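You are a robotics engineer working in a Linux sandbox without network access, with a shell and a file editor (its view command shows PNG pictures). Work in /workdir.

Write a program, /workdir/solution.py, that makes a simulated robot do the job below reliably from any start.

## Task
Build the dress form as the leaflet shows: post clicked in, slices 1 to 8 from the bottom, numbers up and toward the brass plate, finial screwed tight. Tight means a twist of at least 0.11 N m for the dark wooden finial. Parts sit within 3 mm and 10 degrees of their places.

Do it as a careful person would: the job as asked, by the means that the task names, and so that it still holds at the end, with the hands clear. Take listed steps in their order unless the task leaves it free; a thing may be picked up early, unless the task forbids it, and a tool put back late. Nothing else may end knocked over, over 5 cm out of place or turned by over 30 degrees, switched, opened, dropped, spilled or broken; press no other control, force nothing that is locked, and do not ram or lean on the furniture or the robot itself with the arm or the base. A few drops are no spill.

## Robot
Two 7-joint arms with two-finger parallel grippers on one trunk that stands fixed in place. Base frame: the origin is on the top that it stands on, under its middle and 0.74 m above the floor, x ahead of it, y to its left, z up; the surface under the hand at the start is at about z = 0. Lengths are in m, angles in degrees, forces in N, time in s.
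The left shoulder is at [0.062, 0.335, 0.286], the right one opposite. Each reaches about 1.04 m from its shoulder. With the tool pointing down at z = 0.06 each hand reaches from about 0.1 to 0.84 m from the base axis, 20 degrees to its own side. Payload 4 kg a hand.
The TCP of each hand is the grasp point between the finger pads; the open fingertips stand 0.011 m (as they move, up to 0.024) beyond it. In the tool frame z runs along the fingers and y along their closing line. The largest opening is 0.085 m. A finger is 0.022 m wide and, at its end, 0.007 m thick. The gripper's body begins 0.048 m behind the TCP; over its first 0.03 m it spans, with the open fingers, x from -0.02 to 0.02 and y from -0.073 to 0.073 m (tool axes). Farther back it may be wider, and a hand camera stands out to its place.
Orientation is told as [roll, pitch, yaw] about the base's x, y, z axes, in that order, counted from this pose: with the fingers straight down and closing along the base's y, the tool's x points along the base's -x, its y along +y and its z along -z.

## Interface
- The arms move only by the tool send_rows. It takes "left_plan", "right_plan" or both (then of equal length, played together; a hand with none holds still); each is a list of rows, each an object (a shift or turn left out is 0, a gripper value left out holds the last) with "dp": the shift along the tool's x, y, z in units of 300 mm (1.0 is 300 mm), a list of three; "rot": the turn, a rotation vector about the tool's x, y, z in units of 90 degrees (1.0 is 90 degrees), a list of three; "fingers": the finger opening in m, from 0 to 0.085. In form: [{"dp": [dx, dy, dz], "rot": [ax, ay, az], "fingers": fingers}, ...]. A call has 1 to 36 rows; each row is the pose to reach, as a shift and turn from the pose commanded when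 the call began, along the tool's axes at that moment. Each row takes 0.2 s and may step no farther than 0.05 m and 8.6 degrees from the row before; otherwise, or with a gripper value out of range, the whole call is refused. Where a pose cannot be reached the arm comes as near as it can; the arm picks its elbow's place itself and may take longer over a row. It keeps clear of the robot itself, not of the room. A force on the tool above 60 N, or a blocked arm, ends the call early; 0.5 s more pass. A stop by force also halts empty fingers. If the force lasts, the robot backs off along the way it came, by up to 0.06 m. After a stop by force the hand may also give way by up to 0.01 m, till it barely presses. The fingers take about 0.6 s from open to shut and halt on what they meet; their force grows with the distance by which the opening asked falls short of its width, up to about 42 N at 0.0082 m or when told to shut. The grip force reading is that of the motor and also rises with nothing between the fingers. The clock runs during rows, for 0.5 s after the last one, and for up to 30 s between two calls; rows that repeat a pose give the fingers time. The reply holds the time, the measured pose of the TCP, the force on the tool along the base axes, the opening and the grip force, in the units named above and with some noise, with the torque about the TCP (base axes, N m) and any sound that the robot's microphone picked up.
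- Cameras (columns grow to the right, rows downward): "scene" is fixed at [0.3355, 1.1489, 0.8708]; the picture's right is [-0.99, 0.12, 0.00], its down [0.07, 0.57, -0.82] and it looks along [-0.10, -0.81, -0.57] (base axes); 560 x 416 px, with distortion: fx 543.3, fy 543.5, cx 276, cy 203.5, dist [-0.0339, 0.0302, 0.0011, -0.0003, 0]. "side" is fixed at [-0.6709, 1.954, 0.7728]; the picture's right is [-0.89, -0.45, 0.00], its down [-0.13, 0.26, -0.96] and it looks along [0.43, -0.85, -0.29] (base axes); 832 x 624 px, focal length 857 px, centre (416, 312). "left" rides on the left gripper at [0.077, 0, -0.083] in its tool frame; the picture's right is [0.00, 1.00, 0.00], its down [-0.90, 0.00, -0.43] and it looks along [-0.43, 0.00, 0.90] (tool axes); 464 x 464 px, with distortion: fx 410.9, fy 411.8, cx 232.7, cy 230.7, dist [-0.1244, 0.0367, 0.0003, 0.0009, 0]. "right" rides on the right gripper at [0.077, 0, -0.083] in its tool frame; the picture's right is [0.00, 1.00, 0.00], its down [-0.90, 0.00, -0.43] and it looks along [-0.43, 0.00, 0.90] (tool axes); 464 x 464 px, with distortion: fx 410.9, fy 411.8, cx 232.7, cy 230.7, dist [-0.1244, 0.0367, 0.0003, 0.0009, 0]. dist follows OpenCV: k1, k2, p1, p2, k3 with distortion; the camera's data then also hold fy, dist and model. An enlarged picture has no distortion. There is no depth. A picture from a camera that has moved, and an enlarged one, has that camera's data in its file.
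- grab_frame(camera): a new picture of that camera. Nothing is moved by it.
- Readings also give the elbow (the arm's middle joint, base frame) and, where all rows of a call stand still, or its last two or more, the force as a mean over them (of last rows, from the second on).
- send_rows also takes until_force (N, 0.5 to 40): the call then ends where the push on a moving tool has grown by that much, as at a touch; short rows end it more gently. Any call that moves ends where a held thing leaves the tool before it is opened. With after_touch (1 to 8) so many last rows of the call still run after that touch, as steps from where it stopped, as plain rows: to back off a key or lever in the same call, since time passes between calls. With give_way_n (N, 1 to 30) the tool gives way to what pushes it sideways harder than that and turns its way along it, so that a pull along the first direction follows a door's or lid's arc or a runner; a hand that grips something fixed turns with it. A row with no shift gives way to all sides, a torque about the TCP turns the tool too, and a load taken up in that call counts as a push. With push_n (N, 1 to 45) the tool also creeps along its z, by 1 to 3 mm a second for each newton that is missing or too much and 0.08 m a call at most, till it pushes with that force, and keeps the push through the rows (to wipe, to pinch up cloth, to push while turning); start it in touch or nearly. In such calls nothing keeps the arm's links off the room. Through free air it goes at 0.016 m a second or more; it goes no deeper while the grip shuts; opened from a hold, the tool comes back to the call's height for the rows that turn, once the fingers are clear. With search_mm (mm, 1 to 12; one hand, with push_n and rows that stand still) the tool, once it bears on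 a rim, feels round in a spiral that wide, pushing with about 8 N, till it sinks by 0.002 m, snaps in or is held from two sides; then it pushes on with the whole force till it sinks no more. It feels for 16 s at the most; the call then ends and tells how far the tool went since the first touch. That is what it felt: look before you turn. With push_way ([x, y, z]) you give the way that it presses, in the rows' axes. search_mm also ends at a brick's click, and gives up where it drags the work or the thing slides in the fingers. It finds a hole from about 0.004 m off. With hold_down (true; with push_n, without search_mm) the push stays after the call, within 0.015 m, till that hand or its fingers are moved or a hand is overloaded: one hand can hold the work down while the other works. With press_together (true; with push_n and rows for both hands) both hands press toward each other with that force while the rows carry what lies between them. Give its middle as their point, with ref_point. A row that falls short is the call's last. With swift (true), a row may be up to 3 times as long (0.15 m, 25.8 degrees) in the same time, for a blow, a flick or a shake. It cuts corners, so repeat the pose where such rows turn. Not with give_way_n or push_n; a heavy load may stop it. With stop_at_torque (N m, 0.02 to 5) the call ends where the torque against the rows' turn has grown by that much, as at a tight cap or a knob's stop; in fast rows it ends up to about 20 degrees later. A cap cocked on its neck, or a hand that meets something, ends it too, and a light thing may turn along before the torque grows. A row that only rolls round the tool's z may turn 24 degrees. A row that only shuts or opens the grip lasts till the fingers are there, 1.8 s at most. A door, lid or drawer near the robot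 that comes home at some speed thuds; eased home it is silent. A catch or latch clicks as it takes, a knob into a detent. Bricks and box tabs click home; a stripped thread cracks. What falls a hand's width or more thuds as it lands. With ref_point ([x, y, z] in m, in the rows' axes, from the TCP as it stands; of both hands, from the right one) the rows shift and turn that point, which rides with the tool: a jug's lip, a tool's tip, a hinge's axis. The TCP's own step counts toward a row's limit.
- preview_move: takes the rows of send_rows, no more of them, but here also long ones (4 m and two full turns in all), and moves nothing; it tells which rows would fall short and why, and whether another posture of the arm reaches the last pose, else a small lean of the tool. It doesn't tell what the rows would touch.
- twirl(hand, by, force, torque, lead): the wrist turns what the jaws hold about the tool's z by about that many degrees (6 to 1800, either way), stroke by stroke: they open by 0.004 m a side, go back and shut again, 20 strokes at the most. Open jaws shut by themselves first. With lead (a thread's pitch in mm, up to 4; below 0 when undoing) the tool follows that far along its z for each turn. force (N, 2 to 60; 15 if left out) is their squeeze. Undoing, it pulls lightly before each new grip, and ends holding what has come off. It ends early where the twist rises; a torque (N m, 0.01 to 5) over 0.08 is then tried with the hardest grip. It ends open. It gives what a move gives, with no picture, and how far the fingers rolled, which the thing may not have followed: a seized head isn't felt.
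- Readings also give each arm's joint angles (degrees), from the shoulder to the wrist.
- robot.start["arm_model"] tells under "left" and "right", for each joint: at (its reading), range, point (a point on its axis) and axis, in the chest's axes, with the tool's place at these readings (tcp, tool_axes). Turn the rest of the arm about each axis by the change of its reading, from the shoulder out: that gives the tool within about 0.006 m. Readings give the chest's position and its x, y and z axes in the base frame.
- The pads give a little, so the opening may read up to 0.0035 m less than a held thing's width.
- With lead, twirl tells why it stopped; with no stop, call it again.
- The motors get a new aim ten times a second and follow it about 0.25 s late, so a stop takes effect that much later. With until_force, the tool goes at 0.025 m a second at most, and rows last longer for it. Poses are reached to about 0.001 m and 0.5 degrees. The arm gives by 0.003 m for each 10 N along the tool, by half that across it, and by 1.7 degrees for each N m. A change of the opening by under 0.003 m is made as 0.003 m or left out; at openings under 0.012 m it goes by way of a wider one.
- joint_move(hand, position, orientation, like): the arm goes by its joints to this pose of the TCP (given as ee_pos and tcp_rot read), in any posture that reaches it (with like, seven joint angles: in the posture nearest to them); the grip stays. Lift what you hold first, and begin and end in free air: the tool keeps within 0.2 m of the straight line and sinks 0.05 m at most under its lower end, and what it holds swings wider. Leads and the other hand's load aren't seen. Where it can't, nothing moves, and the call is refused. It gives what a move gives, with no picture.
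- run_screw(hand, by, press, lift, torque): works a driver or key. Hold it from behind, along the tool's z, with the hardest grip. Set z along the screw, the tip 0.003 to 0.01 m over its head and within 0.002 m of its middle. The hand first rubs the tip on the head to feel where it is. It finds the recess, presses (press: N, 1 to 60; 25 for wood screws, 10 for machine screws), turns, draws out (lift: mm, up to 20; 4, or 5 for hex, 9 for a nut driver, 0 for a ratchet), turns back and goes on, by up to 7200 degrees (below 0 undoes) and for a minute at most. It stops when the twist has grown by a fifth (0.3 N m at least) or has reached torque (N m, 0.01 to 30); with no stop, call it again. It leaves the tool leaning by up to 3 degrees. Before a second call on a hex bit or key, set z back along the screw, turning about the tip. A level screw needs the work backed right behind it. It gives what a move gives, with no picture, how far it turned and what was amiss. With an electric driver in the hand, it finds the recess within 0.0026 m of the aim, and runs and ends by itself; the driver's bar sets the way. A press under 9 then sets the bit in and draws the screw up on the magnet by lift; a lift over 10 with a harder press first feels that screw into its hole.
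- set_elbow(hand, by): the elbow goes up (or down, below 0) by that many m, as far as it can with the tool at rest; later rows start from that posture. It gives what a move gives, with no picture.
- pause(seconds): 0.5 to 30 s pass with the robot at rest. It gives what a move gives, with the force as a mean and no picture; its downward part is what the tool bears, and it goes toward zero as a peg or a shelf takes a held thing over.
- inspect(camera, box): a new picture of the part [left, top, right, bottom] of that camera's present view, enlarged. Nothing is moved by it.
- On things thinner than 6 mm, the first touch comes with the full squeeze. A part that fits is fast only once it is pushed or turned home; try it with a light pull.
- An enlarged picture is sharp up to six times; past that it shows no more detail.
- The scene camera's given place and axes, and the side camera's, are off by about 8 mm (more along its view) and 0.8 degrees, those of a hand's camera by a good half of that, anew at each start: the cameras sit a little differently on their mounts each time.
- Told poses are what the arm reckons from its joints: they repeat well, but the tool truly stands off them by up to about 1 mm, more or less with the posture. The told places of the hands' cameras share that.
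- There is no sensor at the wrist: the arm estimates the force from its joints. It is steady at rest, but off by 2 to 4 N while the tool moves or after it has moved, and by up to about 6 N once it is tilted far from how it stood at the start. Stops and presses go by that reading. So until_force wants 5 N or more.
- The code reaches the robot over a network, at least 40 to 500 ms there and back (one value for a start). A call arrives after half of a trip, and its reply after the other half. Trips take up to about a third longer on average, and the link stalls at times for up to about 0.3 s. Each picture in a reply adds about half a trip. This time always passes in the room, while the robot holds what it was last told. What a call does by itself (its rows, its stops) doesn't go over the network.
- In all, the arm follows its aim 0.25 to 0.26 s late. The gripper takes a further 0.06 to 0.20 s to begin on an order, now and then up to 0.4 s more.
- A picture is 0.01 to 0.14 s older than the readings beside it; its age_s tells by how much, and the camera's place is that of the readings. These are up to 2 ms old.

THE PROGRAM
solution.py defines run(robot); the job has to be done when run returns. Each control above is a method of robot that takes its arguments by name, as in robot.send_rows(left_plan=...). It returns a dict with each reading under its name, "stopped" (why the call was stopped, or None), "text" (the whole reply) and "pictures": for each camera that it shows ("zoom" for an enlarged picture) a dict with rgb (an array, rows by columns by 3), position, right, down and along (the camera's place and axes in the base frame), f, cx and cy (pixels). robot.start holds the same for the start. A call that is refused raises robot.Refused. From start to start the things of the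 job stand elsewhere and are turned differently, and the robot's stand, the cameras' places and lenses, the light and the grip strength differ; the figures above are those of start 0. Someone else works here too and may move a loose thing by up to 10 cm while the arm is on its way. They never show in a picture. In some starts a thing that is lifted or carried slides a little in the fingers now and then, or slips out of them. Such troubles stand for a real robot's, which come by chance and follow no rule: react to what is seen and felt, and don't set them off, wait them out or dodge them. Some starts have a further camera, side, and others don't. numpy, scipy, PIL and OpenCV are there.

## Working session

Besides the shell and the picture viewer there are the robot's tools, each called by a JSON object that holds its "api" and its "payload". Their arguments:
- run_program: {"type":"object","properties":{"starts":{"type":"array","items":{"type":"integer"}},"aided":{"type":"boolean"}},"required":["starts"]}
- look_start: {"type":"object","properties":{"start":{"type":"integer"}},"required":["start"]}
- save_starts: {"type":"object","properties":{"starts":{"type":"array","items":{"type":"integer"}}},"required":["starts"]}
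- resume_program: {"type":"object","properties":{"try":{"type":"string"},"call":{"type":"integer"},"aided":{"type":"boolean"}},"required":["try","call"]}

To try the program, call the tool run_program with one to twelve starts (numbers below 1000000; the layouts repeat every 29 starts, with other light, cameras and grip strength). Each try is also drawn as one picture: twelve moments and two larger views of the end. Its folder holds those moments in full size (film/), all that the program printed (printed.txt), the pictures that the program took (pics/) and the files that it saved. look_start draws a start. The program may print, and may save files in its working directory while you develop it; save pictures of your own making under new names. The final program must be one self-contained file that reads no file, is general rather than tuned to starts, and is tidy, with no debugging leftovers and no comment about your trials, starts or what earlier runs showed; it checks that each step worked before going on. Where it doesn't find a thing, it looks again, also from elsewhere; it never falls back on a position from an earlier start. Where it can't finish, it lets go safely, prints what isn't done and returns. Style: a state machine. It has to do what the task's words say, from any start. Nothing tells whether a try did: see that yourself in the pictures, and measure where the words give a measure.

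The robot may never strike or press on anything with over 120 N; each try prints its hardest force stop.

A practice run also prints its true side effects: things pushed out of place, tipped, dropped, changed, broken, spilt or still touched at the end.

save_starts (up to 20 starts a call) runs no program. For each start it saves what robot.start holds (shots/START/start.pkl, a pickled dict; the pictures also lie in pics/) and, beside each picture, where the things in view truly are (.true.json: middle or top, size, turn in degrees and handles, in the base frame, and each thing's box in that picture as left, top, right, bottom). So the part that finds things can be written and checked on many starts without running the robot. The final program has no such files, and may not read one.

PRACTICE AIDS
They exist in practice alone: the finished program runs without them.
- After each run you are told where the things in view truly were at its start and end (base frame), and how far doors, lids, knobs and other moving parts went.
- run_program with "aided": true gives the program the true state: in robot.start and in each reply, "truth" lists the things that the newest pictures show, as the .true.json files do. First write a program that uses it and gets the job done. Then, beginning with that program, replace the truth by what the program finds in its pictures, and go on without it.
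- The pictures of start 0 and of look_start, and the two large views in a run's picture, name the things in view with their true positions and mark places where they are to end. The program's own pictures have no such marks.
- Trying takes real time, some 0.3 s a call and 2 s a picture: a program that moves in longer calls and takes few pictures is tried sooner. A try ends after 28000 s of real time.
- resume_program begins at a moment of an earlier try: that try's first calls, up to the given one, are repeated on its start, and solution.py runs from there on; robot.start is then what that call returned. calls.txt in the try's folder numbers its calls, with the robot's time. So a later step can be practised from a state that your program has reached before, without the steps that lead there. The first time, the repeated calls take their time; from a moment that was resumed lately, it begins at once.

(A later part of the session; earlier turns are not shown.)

View /workdir/runs/034_start174/film.png

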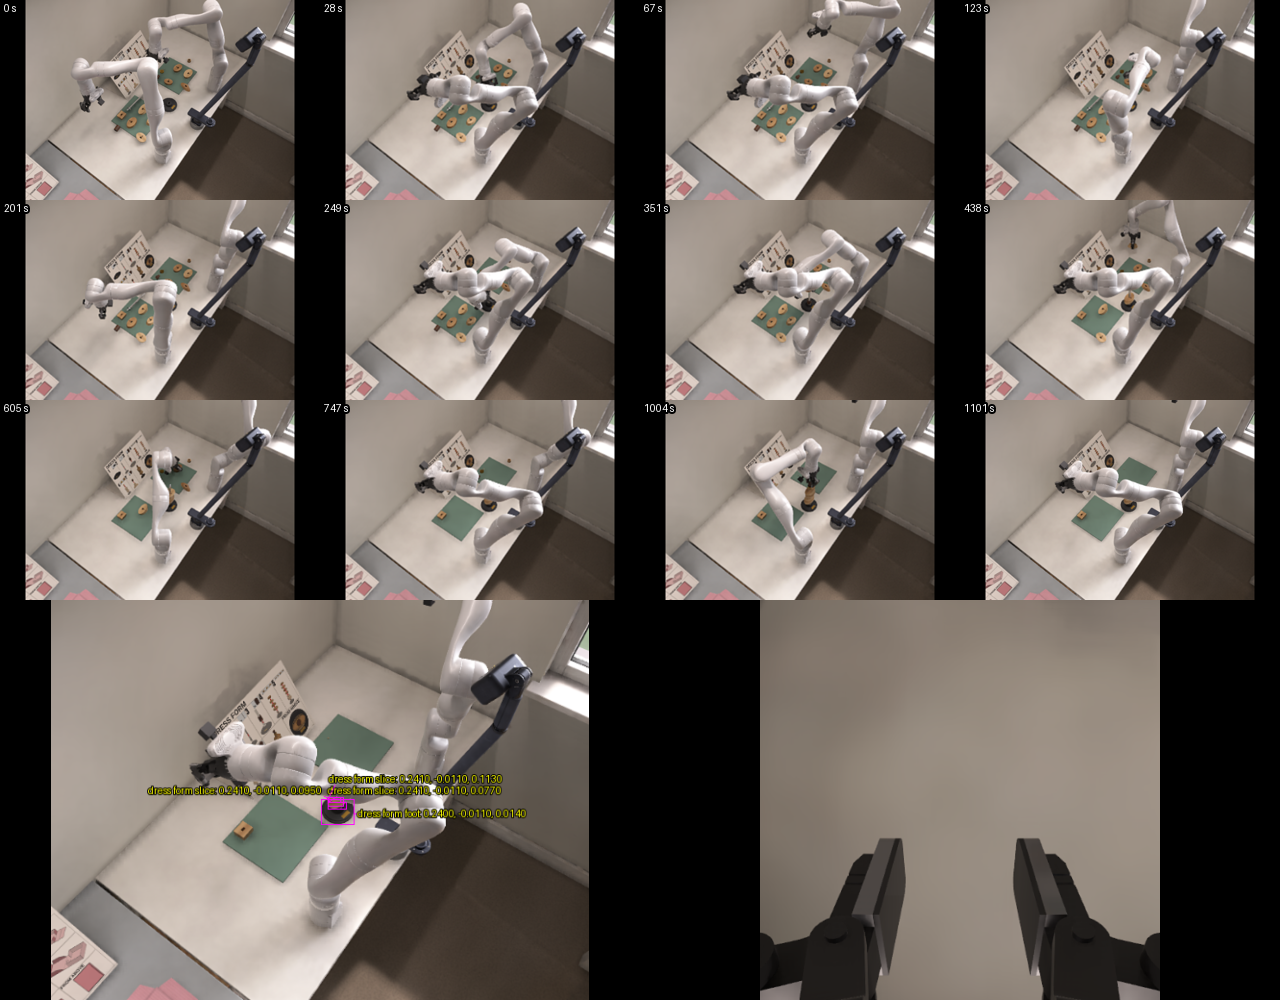

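```bash
cd /workdir && for s in 174 175 176 177 178 179 180 181 182 183; do echo "== $s: $(ls runs/034_start$s/pics/*.png | tail -4 | xargs -n1 basename | tr '\n' ' ')"; tail -4 runs/034_start$s/printed.txt; done; python3 - <<'E'
import glob
from PIL import Image, ImageDraw
W=320
sheet=Image.new('RGB',(W*5,W*4),'black')
d=ImageDraw.Draw(sheet)
for i,s in enumerate(range(174,184)):
    ps=sorted(glob.glob(f'runs/034_start{s}/pics/*zoom.png'),key=lambda p:int(p.split('/')[-1].split('_')[0]))[-2:]
    for j,p in enumerate(ps):
        im=Image.open(p).convert('RGB'); im.thumbnail((W,W))
        x=(i%5)*W; y=((i//5)*2+j)*W
        sheet.paste(im,(x,y)); d.text((x+4,y+4),f'{s} {p.split("/")[-1]}',fill='yellow')
sheet.save('/tmp/end_sheet.png')
E
```

```text
== 174: 437_zoom.png 443_zoom.png 448_zoom.png 471_zoom.png 
The dress form is built.
== 175: 515_zoom.png 521_zoom.png 525_zoom.png 548_zoom.png 
slice 1: it is not seen in the fingers
slice 6: the fingers did not get hold of it
slice 6: it is not seen on its seat
The dress form is built.
== 176: 437_zoom.png 443_zoom.png 446_zoom.png 466_zoom.png 
finial: it does not lie where it did
The dress form is built.
== 177: 552_zoom.png 559_zoom.png 563_zoom.png 583_zoom.png 
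slice 3: it slipped out of the fingers
slice 5: the right arm was stopped on its way: stopped (right hand): the held thing left the tool; the commanded pose is now the measured one
slice 8: the left arm was stopped on its way: stopped (left hand): the held thing left the tool; the commanded pose is now the measured one
The dress form is built.
== 178: 467_zoom.png 473_zoom.png 476_zoom.png 496_zoom.png 
finial: it does not lie where it did
The dress form is built.
== 179: 462_zoom.png 468_zoom.png 473_zoom.png 494_zoom.png 
The dress form is built.
== 180: 414_zoom.png 420_zoom.png 424_zoom.png 446_zoom.png 
The dress form is built.
== 181: 460_zoom.png 466_zoom.png 469_zoom.png 492_zoom.png 
slice 2: the fingers did not get hold of it
finial: it does not lie where it did
The dress form is built.
== 182: 495_zoom.png 501_zoom.png 505_zoom.png 526_zoom.png 
finial: the left arm was stopped on its way: stopped (left hand): the held thing left the tool; the commanded pose is now the measured one
finial: it does not lie where it did
The dress form is built.
== 183: 497_zoom.png 503_zoom.png 507_zoom.png 527_zoom.png 
slice 3: it slipped out of the fingers
finial: it does not lie where it did
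finial: it slipped out of the fingers
The dress form is built.
```

View /tmp/end_sheet.png

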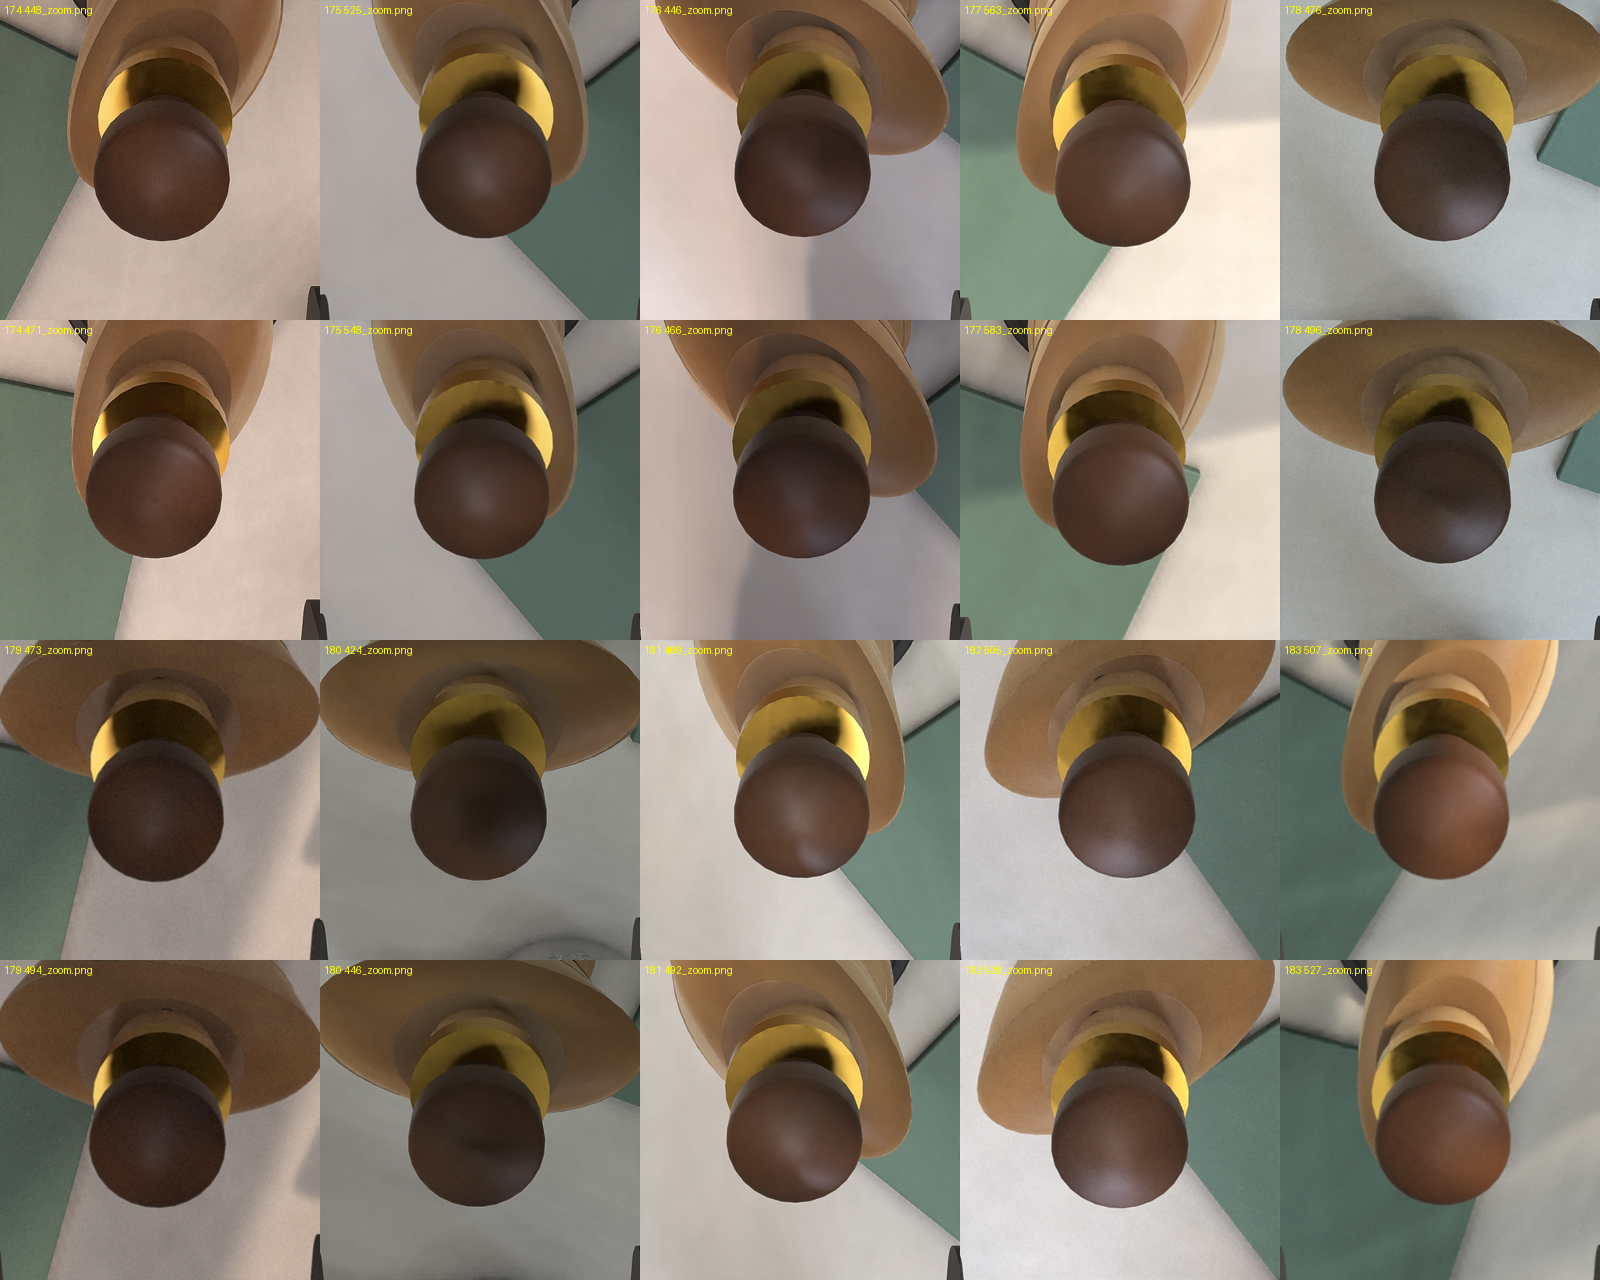

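```bash
cd /workdir && tail -32 runs/034_start174/calls.txt | cut -c1-260; echo; grep -n "def tighten" -A75 solution.py | head -150
```

```text
392 868.4 s send_rows
393 870.0 s send_rows
394 871.1 s send_rows
395 872.4 s send_rows
396 874.3 s send_rows
397 874.6 s inspect
398 876.2 s send_rows
399 878.2 s joint_move
400 881.1 s joint_move
401 881.5 s inspect
402 885.7 s send_rows
403 922.7 s twirl
404 927.5 s send_rows
405 963.5 s twirl
406 968.8 s send_rows
407 1004.5 s twirl
408 1009.9 s send_rows
409 1047.2 s twirl
410 1052.5 s send_rows
411 1068.4 s twirl
412 1072.1 s send_rows
413 1073.5 s send_rows
414 1075.4 s send_rows
415 1077.3 s send_rows
416 1078.9 s send_rows
417 1090.9 s twirl
418 1092.5 s send_rows
419 1093.8 s send_rows
420 1095.7 s send_rows
421 1096.1 s inspect
422 1098.9 s joint_move
423 1101.2 s joint_move

2114:    def tighten(self):
2115-        """Turn the finial on a little, bearing down so that the form cannot follow, and try that it takes the twist."""
2116-        arm = self.arm
2117-        arm.grip(0)
2118-        taut = arm.opening > 0.02
2119-        if taut:
2120-            arm.press(arm.aim, BEARING, rest=4)
2121-            arm.press(arm.aim @ pose(turn(Z, LAST_TURN)), BEARING, rest=3)
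2122-            arm.grip(0.04)
2123-            taut = arm.twirl(30, TWIST)
2124-        arm.grip(0.045)
2125-        arm.glide(withdrawn(arm.aim), step=0.015)
2126-        if not (taut and self.seen_at(self.seated)):
2127-            raise Trouble('it is not screwed down tight')
2128-        self.tight = True
2129-        return self.finish
2130-
2131-    def recover(self):
2132-        """Get clear of the form, and put back what the hand holds."""
2133-        table, arm = self.table, self.arm
2134-        if self.on_part is not None and not self.holding:
2135-            self.last_seen = arm.tool[:2, 3]
2136-            self.let_go()
2137-        if self.on_part is None:
2138-            return self.look_around if table.unseen else self.choose
2139-        part = self.held.pose
2140-        if np.linalg.norm((part - table.foot.pose)[:2, 3]) < 0.02:
2141-            top = SHAPES['foot'].height if self.name == 'post' else POST_TOP
2142-            self.sink(shifted(arm.aim, max(top + OVER_TIP - part[2, 3], 0) * Z), 0.005, 15)
2143-        self.plan.rest = None
2144-        return self.put_down
2145-
2146-    def finish(self):
2147-        self.crew.clear_away()
2148-        print('The dress form is built.')
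2149-
2150-    def give_up(self):
2151-        """Let go safely, and tell what is not done."""
2152-        for step in (self.recover, self.put_down, self.let_go):
2153-            with suppress(Trouble):
2154-                if self.on_part is not None:
2155-                    step()
2156-        self.crew.clear_away()
2157-        undone = [name for name in SEATS if name not in self.table.built] + ['tightening the finial'] * (not self.tight)
2158-        print('Not done:', ', '.join(undone))
2159-
2160-
2161-def run(robot):
2162-    job = Job(robot)
2163-    job.run(job.look_around)
```

{"api": "run_program", "payload": {"starts": [184,185,186,187,188,189,190,191,192,193]}}

```text
start 184: the program ran to its end; ended at 1067 s after 448 calls; force stops 0; side effects: none; picture: runs/035_start184/film.png
truly, at the start (base frame, m): dress form foot middle [0.25, -0.008, 0.014], turned -1.0 degrees; long dark sleeve middle [0.461, 0.08, 0.026], turned 62.0 degrees; dress form slice middle [0.265, -0.38, 0.017], turned -112.0 degrees; dress form slice middle [0.36, 0.26, 0.017], turned 91.0 degrees; dress form slice middle [0.272, 0.134, 0.017], turned -81.0 degrees; dress form slice middle [0.359, -0.211, 0.017], turned -62.0 degrees; dress form slice middle [0.236, 0.251, 0.017], turned 171.0 degrees; dress form slice middle [0.367, -0.31, 0.017], turned -178.0 degrees; dress form slice middle [0.369, 0.106, 0.017], turned 87.0 degrees; dress form slice middle [0.218, -0.229, 0.016], turned -5.0 degrees; short pale neck middle [0.471, -0.337, 0.017], turned 146.0 degrees; brass neck disc middle [0.456, -0.224, 0.012], turned -7.0 degrees; flat metal post middle [0.439, 0.189, 0.019], turned 117.0 degrees; dark wooden finial middle [0.539, -0.496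, 0.014], turned -51.0 degrees; post board middle [0.358, 0.198, 0.016], turned -89.0 degrees; dress form leaflet middle [0.627, -0.086, 0.133], turned -91.0 degrees
truly, at the end (base frame, m): dress form foot middle [0.25, -0.008, 0.014], turned -2.0 degrees; long dark sleeve middle [0.25, -0.008, 0.05], turned -158.0 degrees; dress form slice middle [0.25, -0.007, 0.077], turned -2.0 degrees; dress form slice middle [0.25, -0.008, 0.095], turned -1.0 degrees; dress form slice middle [0.25, -0.008, 0.113], turned -1.0 degrees; dress form slice middle [0.25, -0.01, 0.131], turned -1.0 degrees; dress form slice middle [0.25, -0.013, 0.149], turned -1.0 degrees; dress form slice middle [0.25, -0.012, 0.167], turned -1.0 degrees; dress form slice middle [0.25, -0.012, 0.185], turned -2.0 degrees; dress form slice middle [0.25, -0.008, 0.203], turned -1.0 degrees; short pale neck middle [0.251, -0.009, 0.221], turned 165.0 degrees; brass neck disc middle [0.251, -0.009, 0.234], turned -40.0 degrees; flat metal post middle [0.25, -0.008, 0.128], turned -1.0 degrees; dark wooden finial middle [0.25, -0.008, 0.255], turned -83.0 degrees
slice 3: the fingers did not get hold of it
finial: it does not lie where it did
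The dress form is built.

start 185: the program ran to its end; ended at 1514 s after 647 calls; force stops 0; side effects: none; picture: runs/035_start185/film.png
truly, at the start (base frame, m): dress form foot middle [0.308, -0.034, 0.014], turned -180.0 degrees; long dark sleeve middle [0.435, 0.049, 0.022], turned -95.0 degrees; dress form slice middle [0.256, -0.37, 0.017], turned -1.0 degrees; dress form slice middle [0.357, 0.246, 0.017], turned 20.0 degrees; dress form slice middle [0.242, 0.126, 0.017], turned 180.0 degrees; dress form slice middle [0.362, -0.216, 0.017], turned -98.0 degrees; dress form slice middle [0.238, 0.249, 0.017], turned -151.0 degrees; dress form slice middle [0.372, -0.342, 0.017], turned 84.0 degrees; dress form slice middle [0.359, 0.132, 0.017], turned -86.0 degrees; dress form slice middle [0.275, -0.194, 0.017], turned 79.0 degrees; short pale neck middle [0.482, -0.254, 0.017], turned 91.0 degrees; brass neck disc middle [0.5, -0.387, 0.01], turned -120.0 degrees; flat metal post middle [0.466, 0.18, 0.015], turned -144.0 degrees; dark wooden finial middle [0.503, -0.212, 0.014], turned -5.0 degrees; dress form leaflet middle [0.623, -0.03, 0.133], turned -90.0 degrees; finial board middle [0.362, -0.279, 0.009], turned -88.0 degrees
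truly, at the end (base frame, m): dress form foot middle [0.308, -0.034, 0.014], turned 176.0 degrees; long dark sleeve middle [0.308, -0.034, 0.05], turned -49.0 degrees; dress form slice middle [0.308, -0.035, 0.077], turned 177.0 degrees; dress form slice middle [0.308, -0.036, 0.095], turned 176.0 degrees; dress form slice middle [0.308, -0.035, 0.113], turned 176.0 degrees; dress form slice middle [0.308, -0.033, 0.131], turned 176.0 degrees; dress form slice middle [0.308, -0.03, 0.149], turned 177.0 degrees; dress form slice middle [0.309, -0.03, 0.166], turned 176.0 degrees; dress form slice middle [0.309, -0.031, 0.184], turned 175.0 degrees; dress form slice middle [0.309, -0.034, 0.202], turned 175.0 degrees; short pale neck middle [0.309, -0.034, 0.22], turned 141.0 degrees; brass neck disc middle [0.309, -0.034, 0.233], turned -58.0 degrees; flat metal post middle [0.308, -0.034, 0.128], turned -4.0 degrees; dark wooden finial middle [0.308, -0.034, 0.254], turned 109.0 degrees
slice 2: the right arm was stopped on its way: stopped (right hand): the held thing left the tool; the commanded pose is now the measured one
slice 3: the right arm was stopped on its way: stopped (right hand): the held thing left the tool; the commanded pose is now the measured one
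slice 6: the left arm was stopped on its way: stopped (left hand): the held thing left the tool; the commanded pose is now the measured one
slice 6: the right arm was stopped on its way: stopped (right hand): the held thing left the tool; the commanded pose is now the measured one
slice 7: the right arm was stopped on its way: stopped (right hand): the held thing left the tool; the commanded pose is now the measured one
finial: it does not lie where it did
finial: there is no way to take it
finial: the left arm was stopped on its way: stopped (left hand): the held thing left the tool; the commanded pose is now the measured one
The dress form is built.

start 186: the program ran to its end; ended at 1045 s after 444 calls; force stops 0; side effects: none; picture: runs/035_start186/film.png
truly, at the start (base frame, m): dress form foot middle [0.23, -0.23, 0.014], turned 11.0 degrees; long dark sleeve middle [0.47, 0.151, 0.015], turned -5.0 degrees; dress form slice middle [0.235, -0.525, 0.017], turned -68.0 degrees; dress form slice middle [0.361, 0.058, 0.017], turned 90.0 degrees; dress form slice middle [0.254, -0.089, 0.017], turned 147.0 degrees; dress form slice middle [0.374, -0.424, 0.017], turned -7.0 degrees; dress form slice middle [0.214, 0.099, 0.014], turned -58.0 degrees; dress form slice middle [0.428, -0.539, 0.017], turned -88.0 degrees; dress form slice middle [0.359, -0.068, 0.017], turned -86.0 degrees; dress form slice middle [0.24, -0.37, 0.017], turned 161.0 degrees; short pale neck middle [0.49, -0.58, 0.017], turned 109.0 degrees; brass neck disc middle [0.401, -0.337, 0.012], turned -27.0 degrees; flat metal post middle [0.492, -0.008, 0.015], turned -180.0 degrees; dark wooden finial middle [0.47, -0.425, 0.022], turned -104.0 degrees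; finial board middle [0.368, -0.46, 0.009], turned -90.0 degrees; dress form leaflet middle [0.626, -0.252, 0.133], turned -90.0 degrees
truly, at the end (base frame, m): dress form foot middle [0.23, -0.23, 0.014], turned 10.0 degrees; long dark sleeve middle [0.229, -0.231, 0.05], turned 95.0 degrees; dress form slice middle [0.229, -0.229, 0.077], turned 10.0 degrees; dress form slice middle [0.229, -0.229, 0.095], turned 10.0 degrees; dress form slice middle [0.229, -0.229, 0.113], turned 10.0 degrees; dress form slice middle [0.229, -0.231, 0.131], turned 10.0 degrees; dress form slice middle [0.23, -0.234, 0.149], turned 9.0 degrees; dress form slice middle [0.231, -0.233, 0.167], turned 10.0 degrees; dress form slice middle [0.23, -0.233, 0.185], turned 10.0 degrees; dress form slice middle [0.23, -0.229, 0.203], turned 10.0 degrees; short pale neck middle [0.23, -0.229, 0.221], turned -159.0 degrees; brass neck disc middle [0.23, -0.23, 0.234], turned -56.0 degrees; flat metal post middle [0.23, -0.23, 0.128], turned 10.0 degrees; dark wooden finial middle [0.23, -0.23, 0.255], turned 35.0 degrees
post: there is no way to take it
The dress form is built.

start 187: the program ran to its end; ended at 1374 s after 579 calls; force stops 0; side effects: none; picture: runs/035_start187/film.png
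truly, at the start (base frame, m): dress form foot middle [0.229, -0.025, 0.014], turned -179.0 degrees; long dark sleeve middle [0.437, 0.211, 0.026], turned -141.0 degrees; dress form slice middle [0.271, -0.317, 0.017], turned -90.0 degrees; dress form slice middle [0.346, 0.313, 0.017], turned -168.0 degrees; dress form slice middle [0.24, 0.137, 0.017], turned -172.0 degrees; dress form slice middle [0.367, -0.201, 0.017], turned 117.0 degrees; dress form slice middle [0.221, 0.265, 0.016], turned -17.0 degrees; dress form slice middle [0.372, -0.331, 0.017], turned -118.0 degrees; dress form slice middle [0.372, 0.128, 0.017], turned -169.0 degrees; dress form slice middle [0.218, -0.204, 0.016], turned 27.0 degrees; short pale neck middle [0.471, -0.308, 0.017], turned -84.0 degrees; brass neck disc middle [0.495, -0.254, 0.01], turned 85.0 degrees; flat metal post middle [0.468, 0.322, 0.015], turned 166.0 degrees; dark wooden finial middle [0.499, -0.376, 0.015], turned -10.0 degrees; dress form leaflet middle [0.623, -0.03, 0.133], turned -90.0 degrees; finial board middle [0.358, -0.255, 0.009], turned -90.0 degrees
truly, at the end (base frame, m): dress form foot middle [0.229, -0.025, 0.014], turned 180.0 degrees; long dark sleeve middle [0.228, -0.025, 0.05], turned -1.0 degrees; dress form slice middle [0.228, -0.025, 0.077], turned 179.0 degrees; dress form slice middle [0.229, -0.026, 0.095], turned 179.0 degrees; dress form slice middle [0.229, -0.025, 0.113], turned 179.0 degrees; dress form slice middle [0.229, -0.023, 0.131], turned 179.0 degrees; dress form slice middle [0.23, -0.02, 0.149], turned 178.0 degrees; dress form slice middle [0.23, -0.021, 0.166], turned 179.0 degrees; dress form slice middle [0.23, -0.021, 0.184], turned 179.0 degrees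; dress form slice middle [0.23, -0.024, 0.202], turned 178.0 degrees; short pale neck middle [0.23, -0.025, 0.22], turned -30.0 degrees; brass neck disc middle [0.23, -0.025, 0.233], turned -43.0 degrees; flat metal post middle [0.229, -0.025, 0.128], turned -1.0 degrees; dark wooden finial middle [0.229, -0.025, 0.254], turned -158.0 degrees
post: it slipped out of the fingers
slice 1: it does not go down the post
slice 3: it slipped out of the fingers
slice 3: it slipped out of the fingers
slice 4: the right arm was stopped on its way: stopped (right hand): the held thing left the tool; the commanded pose is now the measured one
The dress form is built.

start 188: the program ran to its end; ended at 1236 s after 627 calls; force stops 0; side effects: none; picture: runs/035_start188/film.png
truly, at the start (base frame, m): dress form foot middle [0.241, -0.041, 0.014], turned -92.0 degrees; long dark sleeve middle [0.448, 0.213, 0.026], turned -117.0 degrees; dress form slice middle [0.271, -0.317, 0.017], turned -90.0 degrees; dress form slice middle [0.361, 0.258, 0.017], turned 90.0 degrees; dress form slice middle [0.217, 0.132, 0.015], turned -156.0 degrees; dress form slice middle [0.35, -0.165, 0.017], turned 124.0 degrees; dress form slice middle [0.252, 0.244, 0.017], turned -60.0 degrees; dress form slice middle [0.384, -0.294, 0.017], turned 86.0 degrees; dress form slice middle [0.359, 0.132, 0.017], turned -86.0 degrees; dress form slice middle [0.27, -0.192, 0.017], turned -84.0 degrees; short pale neck middle [0.448, -0.335, 0.017], turned 90.0 degrees; brass neck disc middle [0.473, -0.225, 0.012], turned -163.0 degrees; flat metal post middle [0.501, 0.132, 0.013], turned 0.0 degrees; dark wooden finial middle [0.462, -0.042, 0.013], turned -69.0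 degrees; dress form leaflet middle [0.623, -0.03, 0.133], turned -90.0 degrees; finial board middle [0.358, -0.255, 0.009], turned -90.0 degrees
truly, at the end (base frame, m): dress form foot middle [0.241, -0.041, 0.014], turned -92.0 degrees; long dark sleeve middle [0.241, -0.04, 0.05], turned -49.0 degrees; dress form slice middle [0.242, -0.041, 0.077], turned -93.0 degrees; dress form slice middle [0.242, -0.041, 0.095], turned -93.0 degrees; dress form slice middle [0.243, -0.041, 0.113], turned -92.0 degrees; dress form slice middle [0.24, -0.041, 0.131], turned -93.0 degrees; dress form slice middle [0.237, -0.041, 0.149], turned -92.0 degrees; dress form slice middle [0.238, -0.041, 0.167], turned -93.0 degrees; dress form slice middle [0.238, -0.041, 0.185], turned -92.0 degrees; dress form slice middle [0.241, -0.041, 0.203], turned -93.0 degrees; short pale neck middle [0.448, -0.336, 0.017], turned 90.0 degrees; brass neck disc middle [0.473, -0.226, 0.012], turned -163.0 degrees; flat metal post middle [0.241, -0.041, 0.128], turned 88.0 degrees; dark wooden finial middle [0.46, -0.045, 0.013], turned -90.0 degrees
slice 8: it is not seen on its seat
slice 8: the left hand fell short of its goal
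slice 8: it was not found
slice 8: it was not found
slice 8: it was not found
slice 8: it was not found
slice 8: it was not found
slice 8: it was not found
slice 8: it was not found
Not done: slice 8, neck, disc, finial, tightening the finial

start 189: the program ran to its end; ended at 1252 s after 517 calls; force stops 0; side effects: none; picture: runs/035_start189/film.png
truly, at the start (base frame, m): dress form foot middle [0.34, -0.127, 0.014], turned 73.0 degrees; long dark sleeve middle [0.515, 0.183, 0.015], turned -90.0 degrees; dress form slice middle [0.232, -0.411, 0.017], turned 139.0 degrees; dress form slice middle [0.356, 0.164, 0.017], turned 91.0 degrees; dress form slice middle [0.235, 0.061, 0.017], turned 88.0 degrees; dress form slice middle [0.361, -0.292, 0.017], turned -100.0 degrees; dress form slice middle [0.261, 0.162, 0.017], turned -95.0 degrees; dress form slice middle [0.365, -0.401, 0.017], turned 128.0 degrees; dress form slice middle [0.357, 0.039, 0.017], turned -85.0 degrees; dress form slice middle [0.268, -0.271, 0.017], turned 104.0 degrees; short pale neck middle [0.494, -0.241, 0.015], turned 46.0 degrees; brass neck disc middle [0.382, -0.496, 0.009], turned -85.0 degrees; flat metal post middle [0.458, 0.106, 0.015], turned 178.0 degrees; dark wooden finial middle [0.424, -0.247, 0.022], turned -107.0 degrees; dress form leaflet middle [0.624, -0.118, 0.133], turned -89.0 degrees; post board middle [0.354, 0.101, 0.016], turned -89.0 degrees
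truly, at the end (base frame, m): dress form foot middle [0.341, -0.126, 0.014], turned 71.0 degrees; long dark sleeve middle [0.34, -0.126, 0.05], turned 126.0 degrees; dress form slice middle [0.339, -0.126, 0.077], turned 71.0 degrees; dress form slice middle [0.341, -0.126, 0.095], turned 72.0 degrees; dress form slice middle [0.34, -0.126, 0.113], turned 71.0 degrees; dress form slice middle [0.343, -0.127, 0.131], turned 71.0 degrees; dress form slice middle [0.345, -0.128, 0.149], turned 71.0 degrees; dress form slice middle [0.345, -0.128, 0.167], turned 71.0 degrees; dress form slice middle [0.344, -0.128, 0.185], turned 71.0 degrees; dress form slice middle [0.341, -0.126, 0.203], turned 71.0 degrees; short pale neck middle [0.341, -0.127, 0.221], turned -83.0 degrees; brass neck disc middle [0.34, -0.126, 0.234], turned -6.0 degrees; flat metal post middle [0.341, -0.126, 0.128], turned 71.0 degrees; dark wooden finial middle [0.341, -0.126, 0.255], turned 82.0 degrees
post: it is not seen in the fingers
post: it does not lie where it did
neck: it does not lie where it did
The dress form is built.

start 190: the program ran to its end; ended at 1185 s after 605 calls; force stops 0; side effects: none; picture: runs/035_start190/film.png
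truly, at the start (base frame, m): dress form foot middle [0.353, -0.132, 0.014], turned 145.0 degrees; long dark sleeve middle [0.45, 0.03, 0.026], turned 90.0 degrees; dress form slice middle [0.22, -0.429, 0.016], turned -171.0 degrees; dress form slice middle [0.359, 0.207, 0.017], turned -23.0 degrees; dress form slice middle [0.233, 0.066, 0.017], turned -62.0 degrees; dress form slice middle [0.395, -0.266, 0.017], turned 50.0 degrees; dress form slice middle [0.237, 0.171, 0.017], turned -32.0 degrees; dress form slice middle [0.368, -0.382, 0.017], turned 167.0 degrees; dress form slice middle [0.359, 0.032, 0.017], turned -86.0 degrees; dress form slice middle [0.288, -0.302, 0.017], turned 177.0 degrees; short pale neck middle [0.497, -0.435, 0.014], turned 108.0 degrees; brass neck disc middle [0.466, -0.368, 0.012], turned 18.0 degrees; flat metal post middle [0.493, 0.091, 0.015], turned 76.0 degrees; dark wooden finial middle [0.499, -0.231, 0.016], turned -2.0 degrees; dress form leaflet middle [0.623, -0.13, 0.133], turned -90.0 degrees; post board middle [0.358, 0.095, 0.016], turned -90.0 degrees
truly, at the end (base frame, m): dress form foot middle [0.352, -0.132, 0.014], turned 145.0 degrees; long dark sleeve middle [0.352, -0.133, 0.05], turned 74.0 degrees; dress form slice middle [0.352, -0.132, 0.077], turned 146.0 degrees; dress form slice middle [0.352, -0.133, 0.095], turned 146.0 degrees; dress form slice middle [0.352, -0.132, 0.113], turned 145.0 degrees; dress form slice middle [0.353, -0.13, 0.131], turned 146.0 degrees; dress form slice middle [0.355, -0.129, 0.149], turned 147.0 degrees; dress form slice middle [0.355, -0.128, 0.167], turned 148.0 degrees; dress form slice middle [0.354, -0.129, 0.185], turned 145.0 degrees; dress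 form slice middle [0.353, -0.132, 0.203], turned 144.0 degrees; short pale neck middle [0.497, -0.435, 0.014], turned 107.0 degrees; brass neck disc middle [0.465, -0.367, 0.012], turned 17.0 degrees; flat metal post middle [0.352, -0.132, 0.128], turned 145.0 degrees; dark wooden finial middle [0.501, -0.23, 0.017], turned 0.0 degrees
sleeve: it does not go down the post
slice 8: the left arm was stopped on its way: stopped (left hand): the held thing left the tool; the commanded pose is now the measured one
slice 8: it slipped out of the fingers
slice 8: it slipped out of the fingers
slice 8: it was not found
slice 8: it was not found
slice 8: it was not found
slice 8: it was not found
slice 8: it was not found
slice 8: it was not found
Not done: slice 8, neck, disc, finial, tightening the finial

start 191: the program ran to its end; ended at 1289 s after 503 calls; force stops 0; side effects: none; picture: runs/035_start191/film.png
truly, at the start (base frame, m): dress form foot middle [0.325, -0.028, 0.014], turned -85.0 degrees; long dark sleeve middle [0.512, 0.18, 0.022], turned -97.0 degrees; dress form slice middle [0.255, -0.34, 0.017], turned 89.0 degrees; dress form slice middle [0.361, 0.258, 0.017], turned 90.0 degrees; dress form slice middle [0.271, 0.133, 0.017], turned -82.0 degrees; dress form slice middle [0.37, -0.167, 0.017], turned -8.0 degrees; dress form slice middle [0.266, 0.258, 0.017], turned -96.0 degrees; dress form slice middle [0.364, -0.32, 0.017], turned 81.0 degrees; dress form slice middle [0.359, 0.132, 0.017], turned -86.0 degrees; dress form slice middle [0.237, -0.179, 0.017], turned 146.0 degrees; short pale neck middle [0.462, -0.399, 0.014], turned -157.0 degrees; brass neck disc middle [0.494, -0.245, 0.01], turned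 163.0 degrees; flat metal post middle [0.503, 0.043, 0.01], turned -7.0 degrees; dark wooden finial middle [0.474, -0.149, 0.022], turned 33.0 degrees; dress form leaflet middle [0.623, -0.03, 0.133], turned -90.0 degrees; post board middle [0.358, 0.195, 0.016], turned -90.0 degrees
truly, at the end (base frame, m): dress form foot middle [0.325, -0.028, 0.014], turned -85.0 degrees; long dark sleeve middle [0.326, -0.029, 0.05], turned -149.0 degrees; dress form slice middle [0.327, -0.028, 0.077], turned -85.0 degrees; dress form slice middle [0.327, -0.028, 0.095], turned -86.0 degrees; dress form slice middle [0.327, -0.029, 0.113], turned -86.0 degrees; dress form slice middle [0.324, -0.029, 0.131], turned -86.0 degrees; dress form slice middle [0.322, -0.028, 0.149], turned -83.0 degrees; dress form slice middle [0.322, -0.028, 0.167], turned -85.0 degrees; dress form slice middle [0.322, -0.029, 0.185], turned -85.0 degrees; dress form slice middle [0.326, -0.029, 0.203], turned -85.0 degrees; short pale neck middle [0.325, -0.028, 0.221], turned -52.0 degrees; brass neck disc middle [0.326, -0.029, 0.234], turned 176.0 degrees; flat metal post middle [0.325, -0.028, 0.128], turned -86.0 degrees; dark wooden finial middle [0.325, -0.028, 0.255], turned 159.0 degrees
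finial: the left arm was stopped on its way: stopped (left hand): the held thing left the tool; the commanded pose is now the measured one
The dress form is built.

start 192: the program ran to its end; ended at 1256 s after 546 calls; force stops 0; side effects: none; picture: runs/035_start192/film.png
truly, at the start (base frame, m): dress form foot middle [0.29, -0.229, 0.014], turned -74.0 degrees; long dark sleeve middle [0.458, 0.106, 0.026], turned -140.0 degrees; dress form slice middle [0.232, -0.522, 0.017], turned -99.0 degrees; dress form slice middle [0.361, 0.058, 0.017], turned 90.0 degrees; dress form slice middle [0.216, -0.05, 0.015], turned 91.0 degrees; dress form slice middle [0.337, -0.358, 0.017], turned -90.0 degrees; dress form slice middle [0.218, 0.055, 0.015], turned -80.0 degrees; dress form slice middle [0.38, -0.456, 0.017], turned 3.0 degrees; dress form slice middle [0.359, -0.068, 0.017], turned -86.0 degrees; dress form slice middle [0.214, -0.427, 0.015], turned 166.0 degrees; short pale neck middle [0.434, -0.329, 0.017], turned 79.0 degrees; brass neck disc middle [0.495, -0.539, 0.01], turned 114.0 degrees; flat metal post middle [0.492, -0.106, 0.015], turned -46.0 degrees; dark wooden finial middle [0.484, -0.373, 0.022], turned -159.0 degrees; post board middle [0.358, -0.005, 0.016], turned -90.0 degrees; finial board middle [0.358, -0.455, 0.009], turned -90.0 degrees
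truly, at the end (base frame, m): dress form foot middle [0.29, -0.229, 0.014], turned -74.0 degrees; long dark sleeve middle [0.29, -0.229, 0.05], turned -173.0 degrees; dress form slice middle [0.29, -0.228, 0.077], turned -72.0 degrees; dress form slice middle [0.291, -0.229, 0.095], turned -74.0 degrees; dress form slice middle [0.292, -0.229, 0.113], turned -74.0 degrees; dress form slice middle [0.288, -0.229, 0.131], turned -74.0 degrees; dress form slice middle [0.287, -0.23, 0.149], turned -74.0 degrees; dress form slice middle [0.286, -0.23, 0.167], turned -74.0 degrees; dress form slice middle [0.287, -0.23, 0.185], turned -74.0 degrees; dress form slice middle [0.29, -0.229, 0.203], turned -74.0 degrees; short pale neck middle [0.29, -0.228, 0.221], turned 171.0 degrees; brass neck disc middle [0.29, -0.228, 0.234], turned 36.0 degrees; flat metal post middle [0.29, -0.229, 0.128], turned 106.0 degrees; dark wooden finial middle [0.29, -0.229, 0.255], turned 152.0 degrees
The dress form is built.

start 193: the program ran to its end; ended at 1111 s after 429 calls; force stops 0; side effects: none; picture: runs/035_start193/film.png
truly, at the start (base frame, m): dress form foot middle [0.265, -0.122, 0.014], turned -82.0 degrees; long dark sleeve middle [0.421, 0.24, 0.022], turned 66.0 degrees; dress form slice middle [0.249, -0.437, 0.017], turned -152.0 degrees; dress form slice middle [0.361, 0.158, 0.017], turned 90.0 degrees; dress form slice middle [0.234, 0.019, 0.017], turned 176.0 degrees; dress form slice middle [0.356, -0.33, 0.017], turned 169.0 degrees; dress form slice middle [0.263, 0.211, 0.017], turned 66.0 degrees; dress form slice middle [0.366, -0.418, 0.017], turned 82.0 degrees; dress form slice middle [0.341, 0.041, 0.017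], turned 79.0 degrees; dress form slice middle [0.27, -0.292, 0.017], turned -84.0 degrees; short pale neck middle [0.444, -0.378, 0.017], turned -108.0 degrees; brass neck disc middle [0.502, -0.464, 0.008], turned 1.0 degrees; flat metal post middle [0.45, -0.022, 0.015], turned 88.0 degrees; dark wooden finial middle [0.433, -0.226, 0.022], turned -10.0 degrees; dress form leaflet middle [0.613, -0.093, 0.133], turned -93.0 degrees; post board middle [0.358, 0.095, 0.016], turned -90.0 degrees
truly, at the end (base frame, m): dress form foot middle [0.264, -0.122, 0.014], turned -82.0 degrees; long dark sleeve middle [0.265, -0.122, 0.05], turned -164.0 degrees; dress form slice middle [0.266, -0.122, 0.077], turned -83.0 degrees; dress form slice middle [0.265, -0.122, 0.095], turned -82.0 degrees; dress form slice middle [0.266, -0.121, 0.113], turned -82.0 degrees; dress form slice middle [0.263, -0.122, 0.131], turned -82.0 degrees; dress form slice middle [0.26, -0.123, 0.149], turned -82.0 degrees; dress form slice middle [0.26, -0.122, 0.166], turned -83.0 degrees; dress form slice middle [0.261, -0.122, 0.184], turned -83.0 degrees; dress form slice middle [0.264, -0.122, 0.202], turned -83.0 degrees; short pale neck middle [0.264, -0.122, 0.22], turned -155.0 degrees; brass neck disc middle [0.264, -0.122, 0.233], turned 73.0 degrees; flat metal post middle [0.264, -0.122, 0.128], turned 98.0 degrees; dark wooden finial middle [0.264, -0.122, 0.254], turned -150.0 degrees
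The dress form is built.
```

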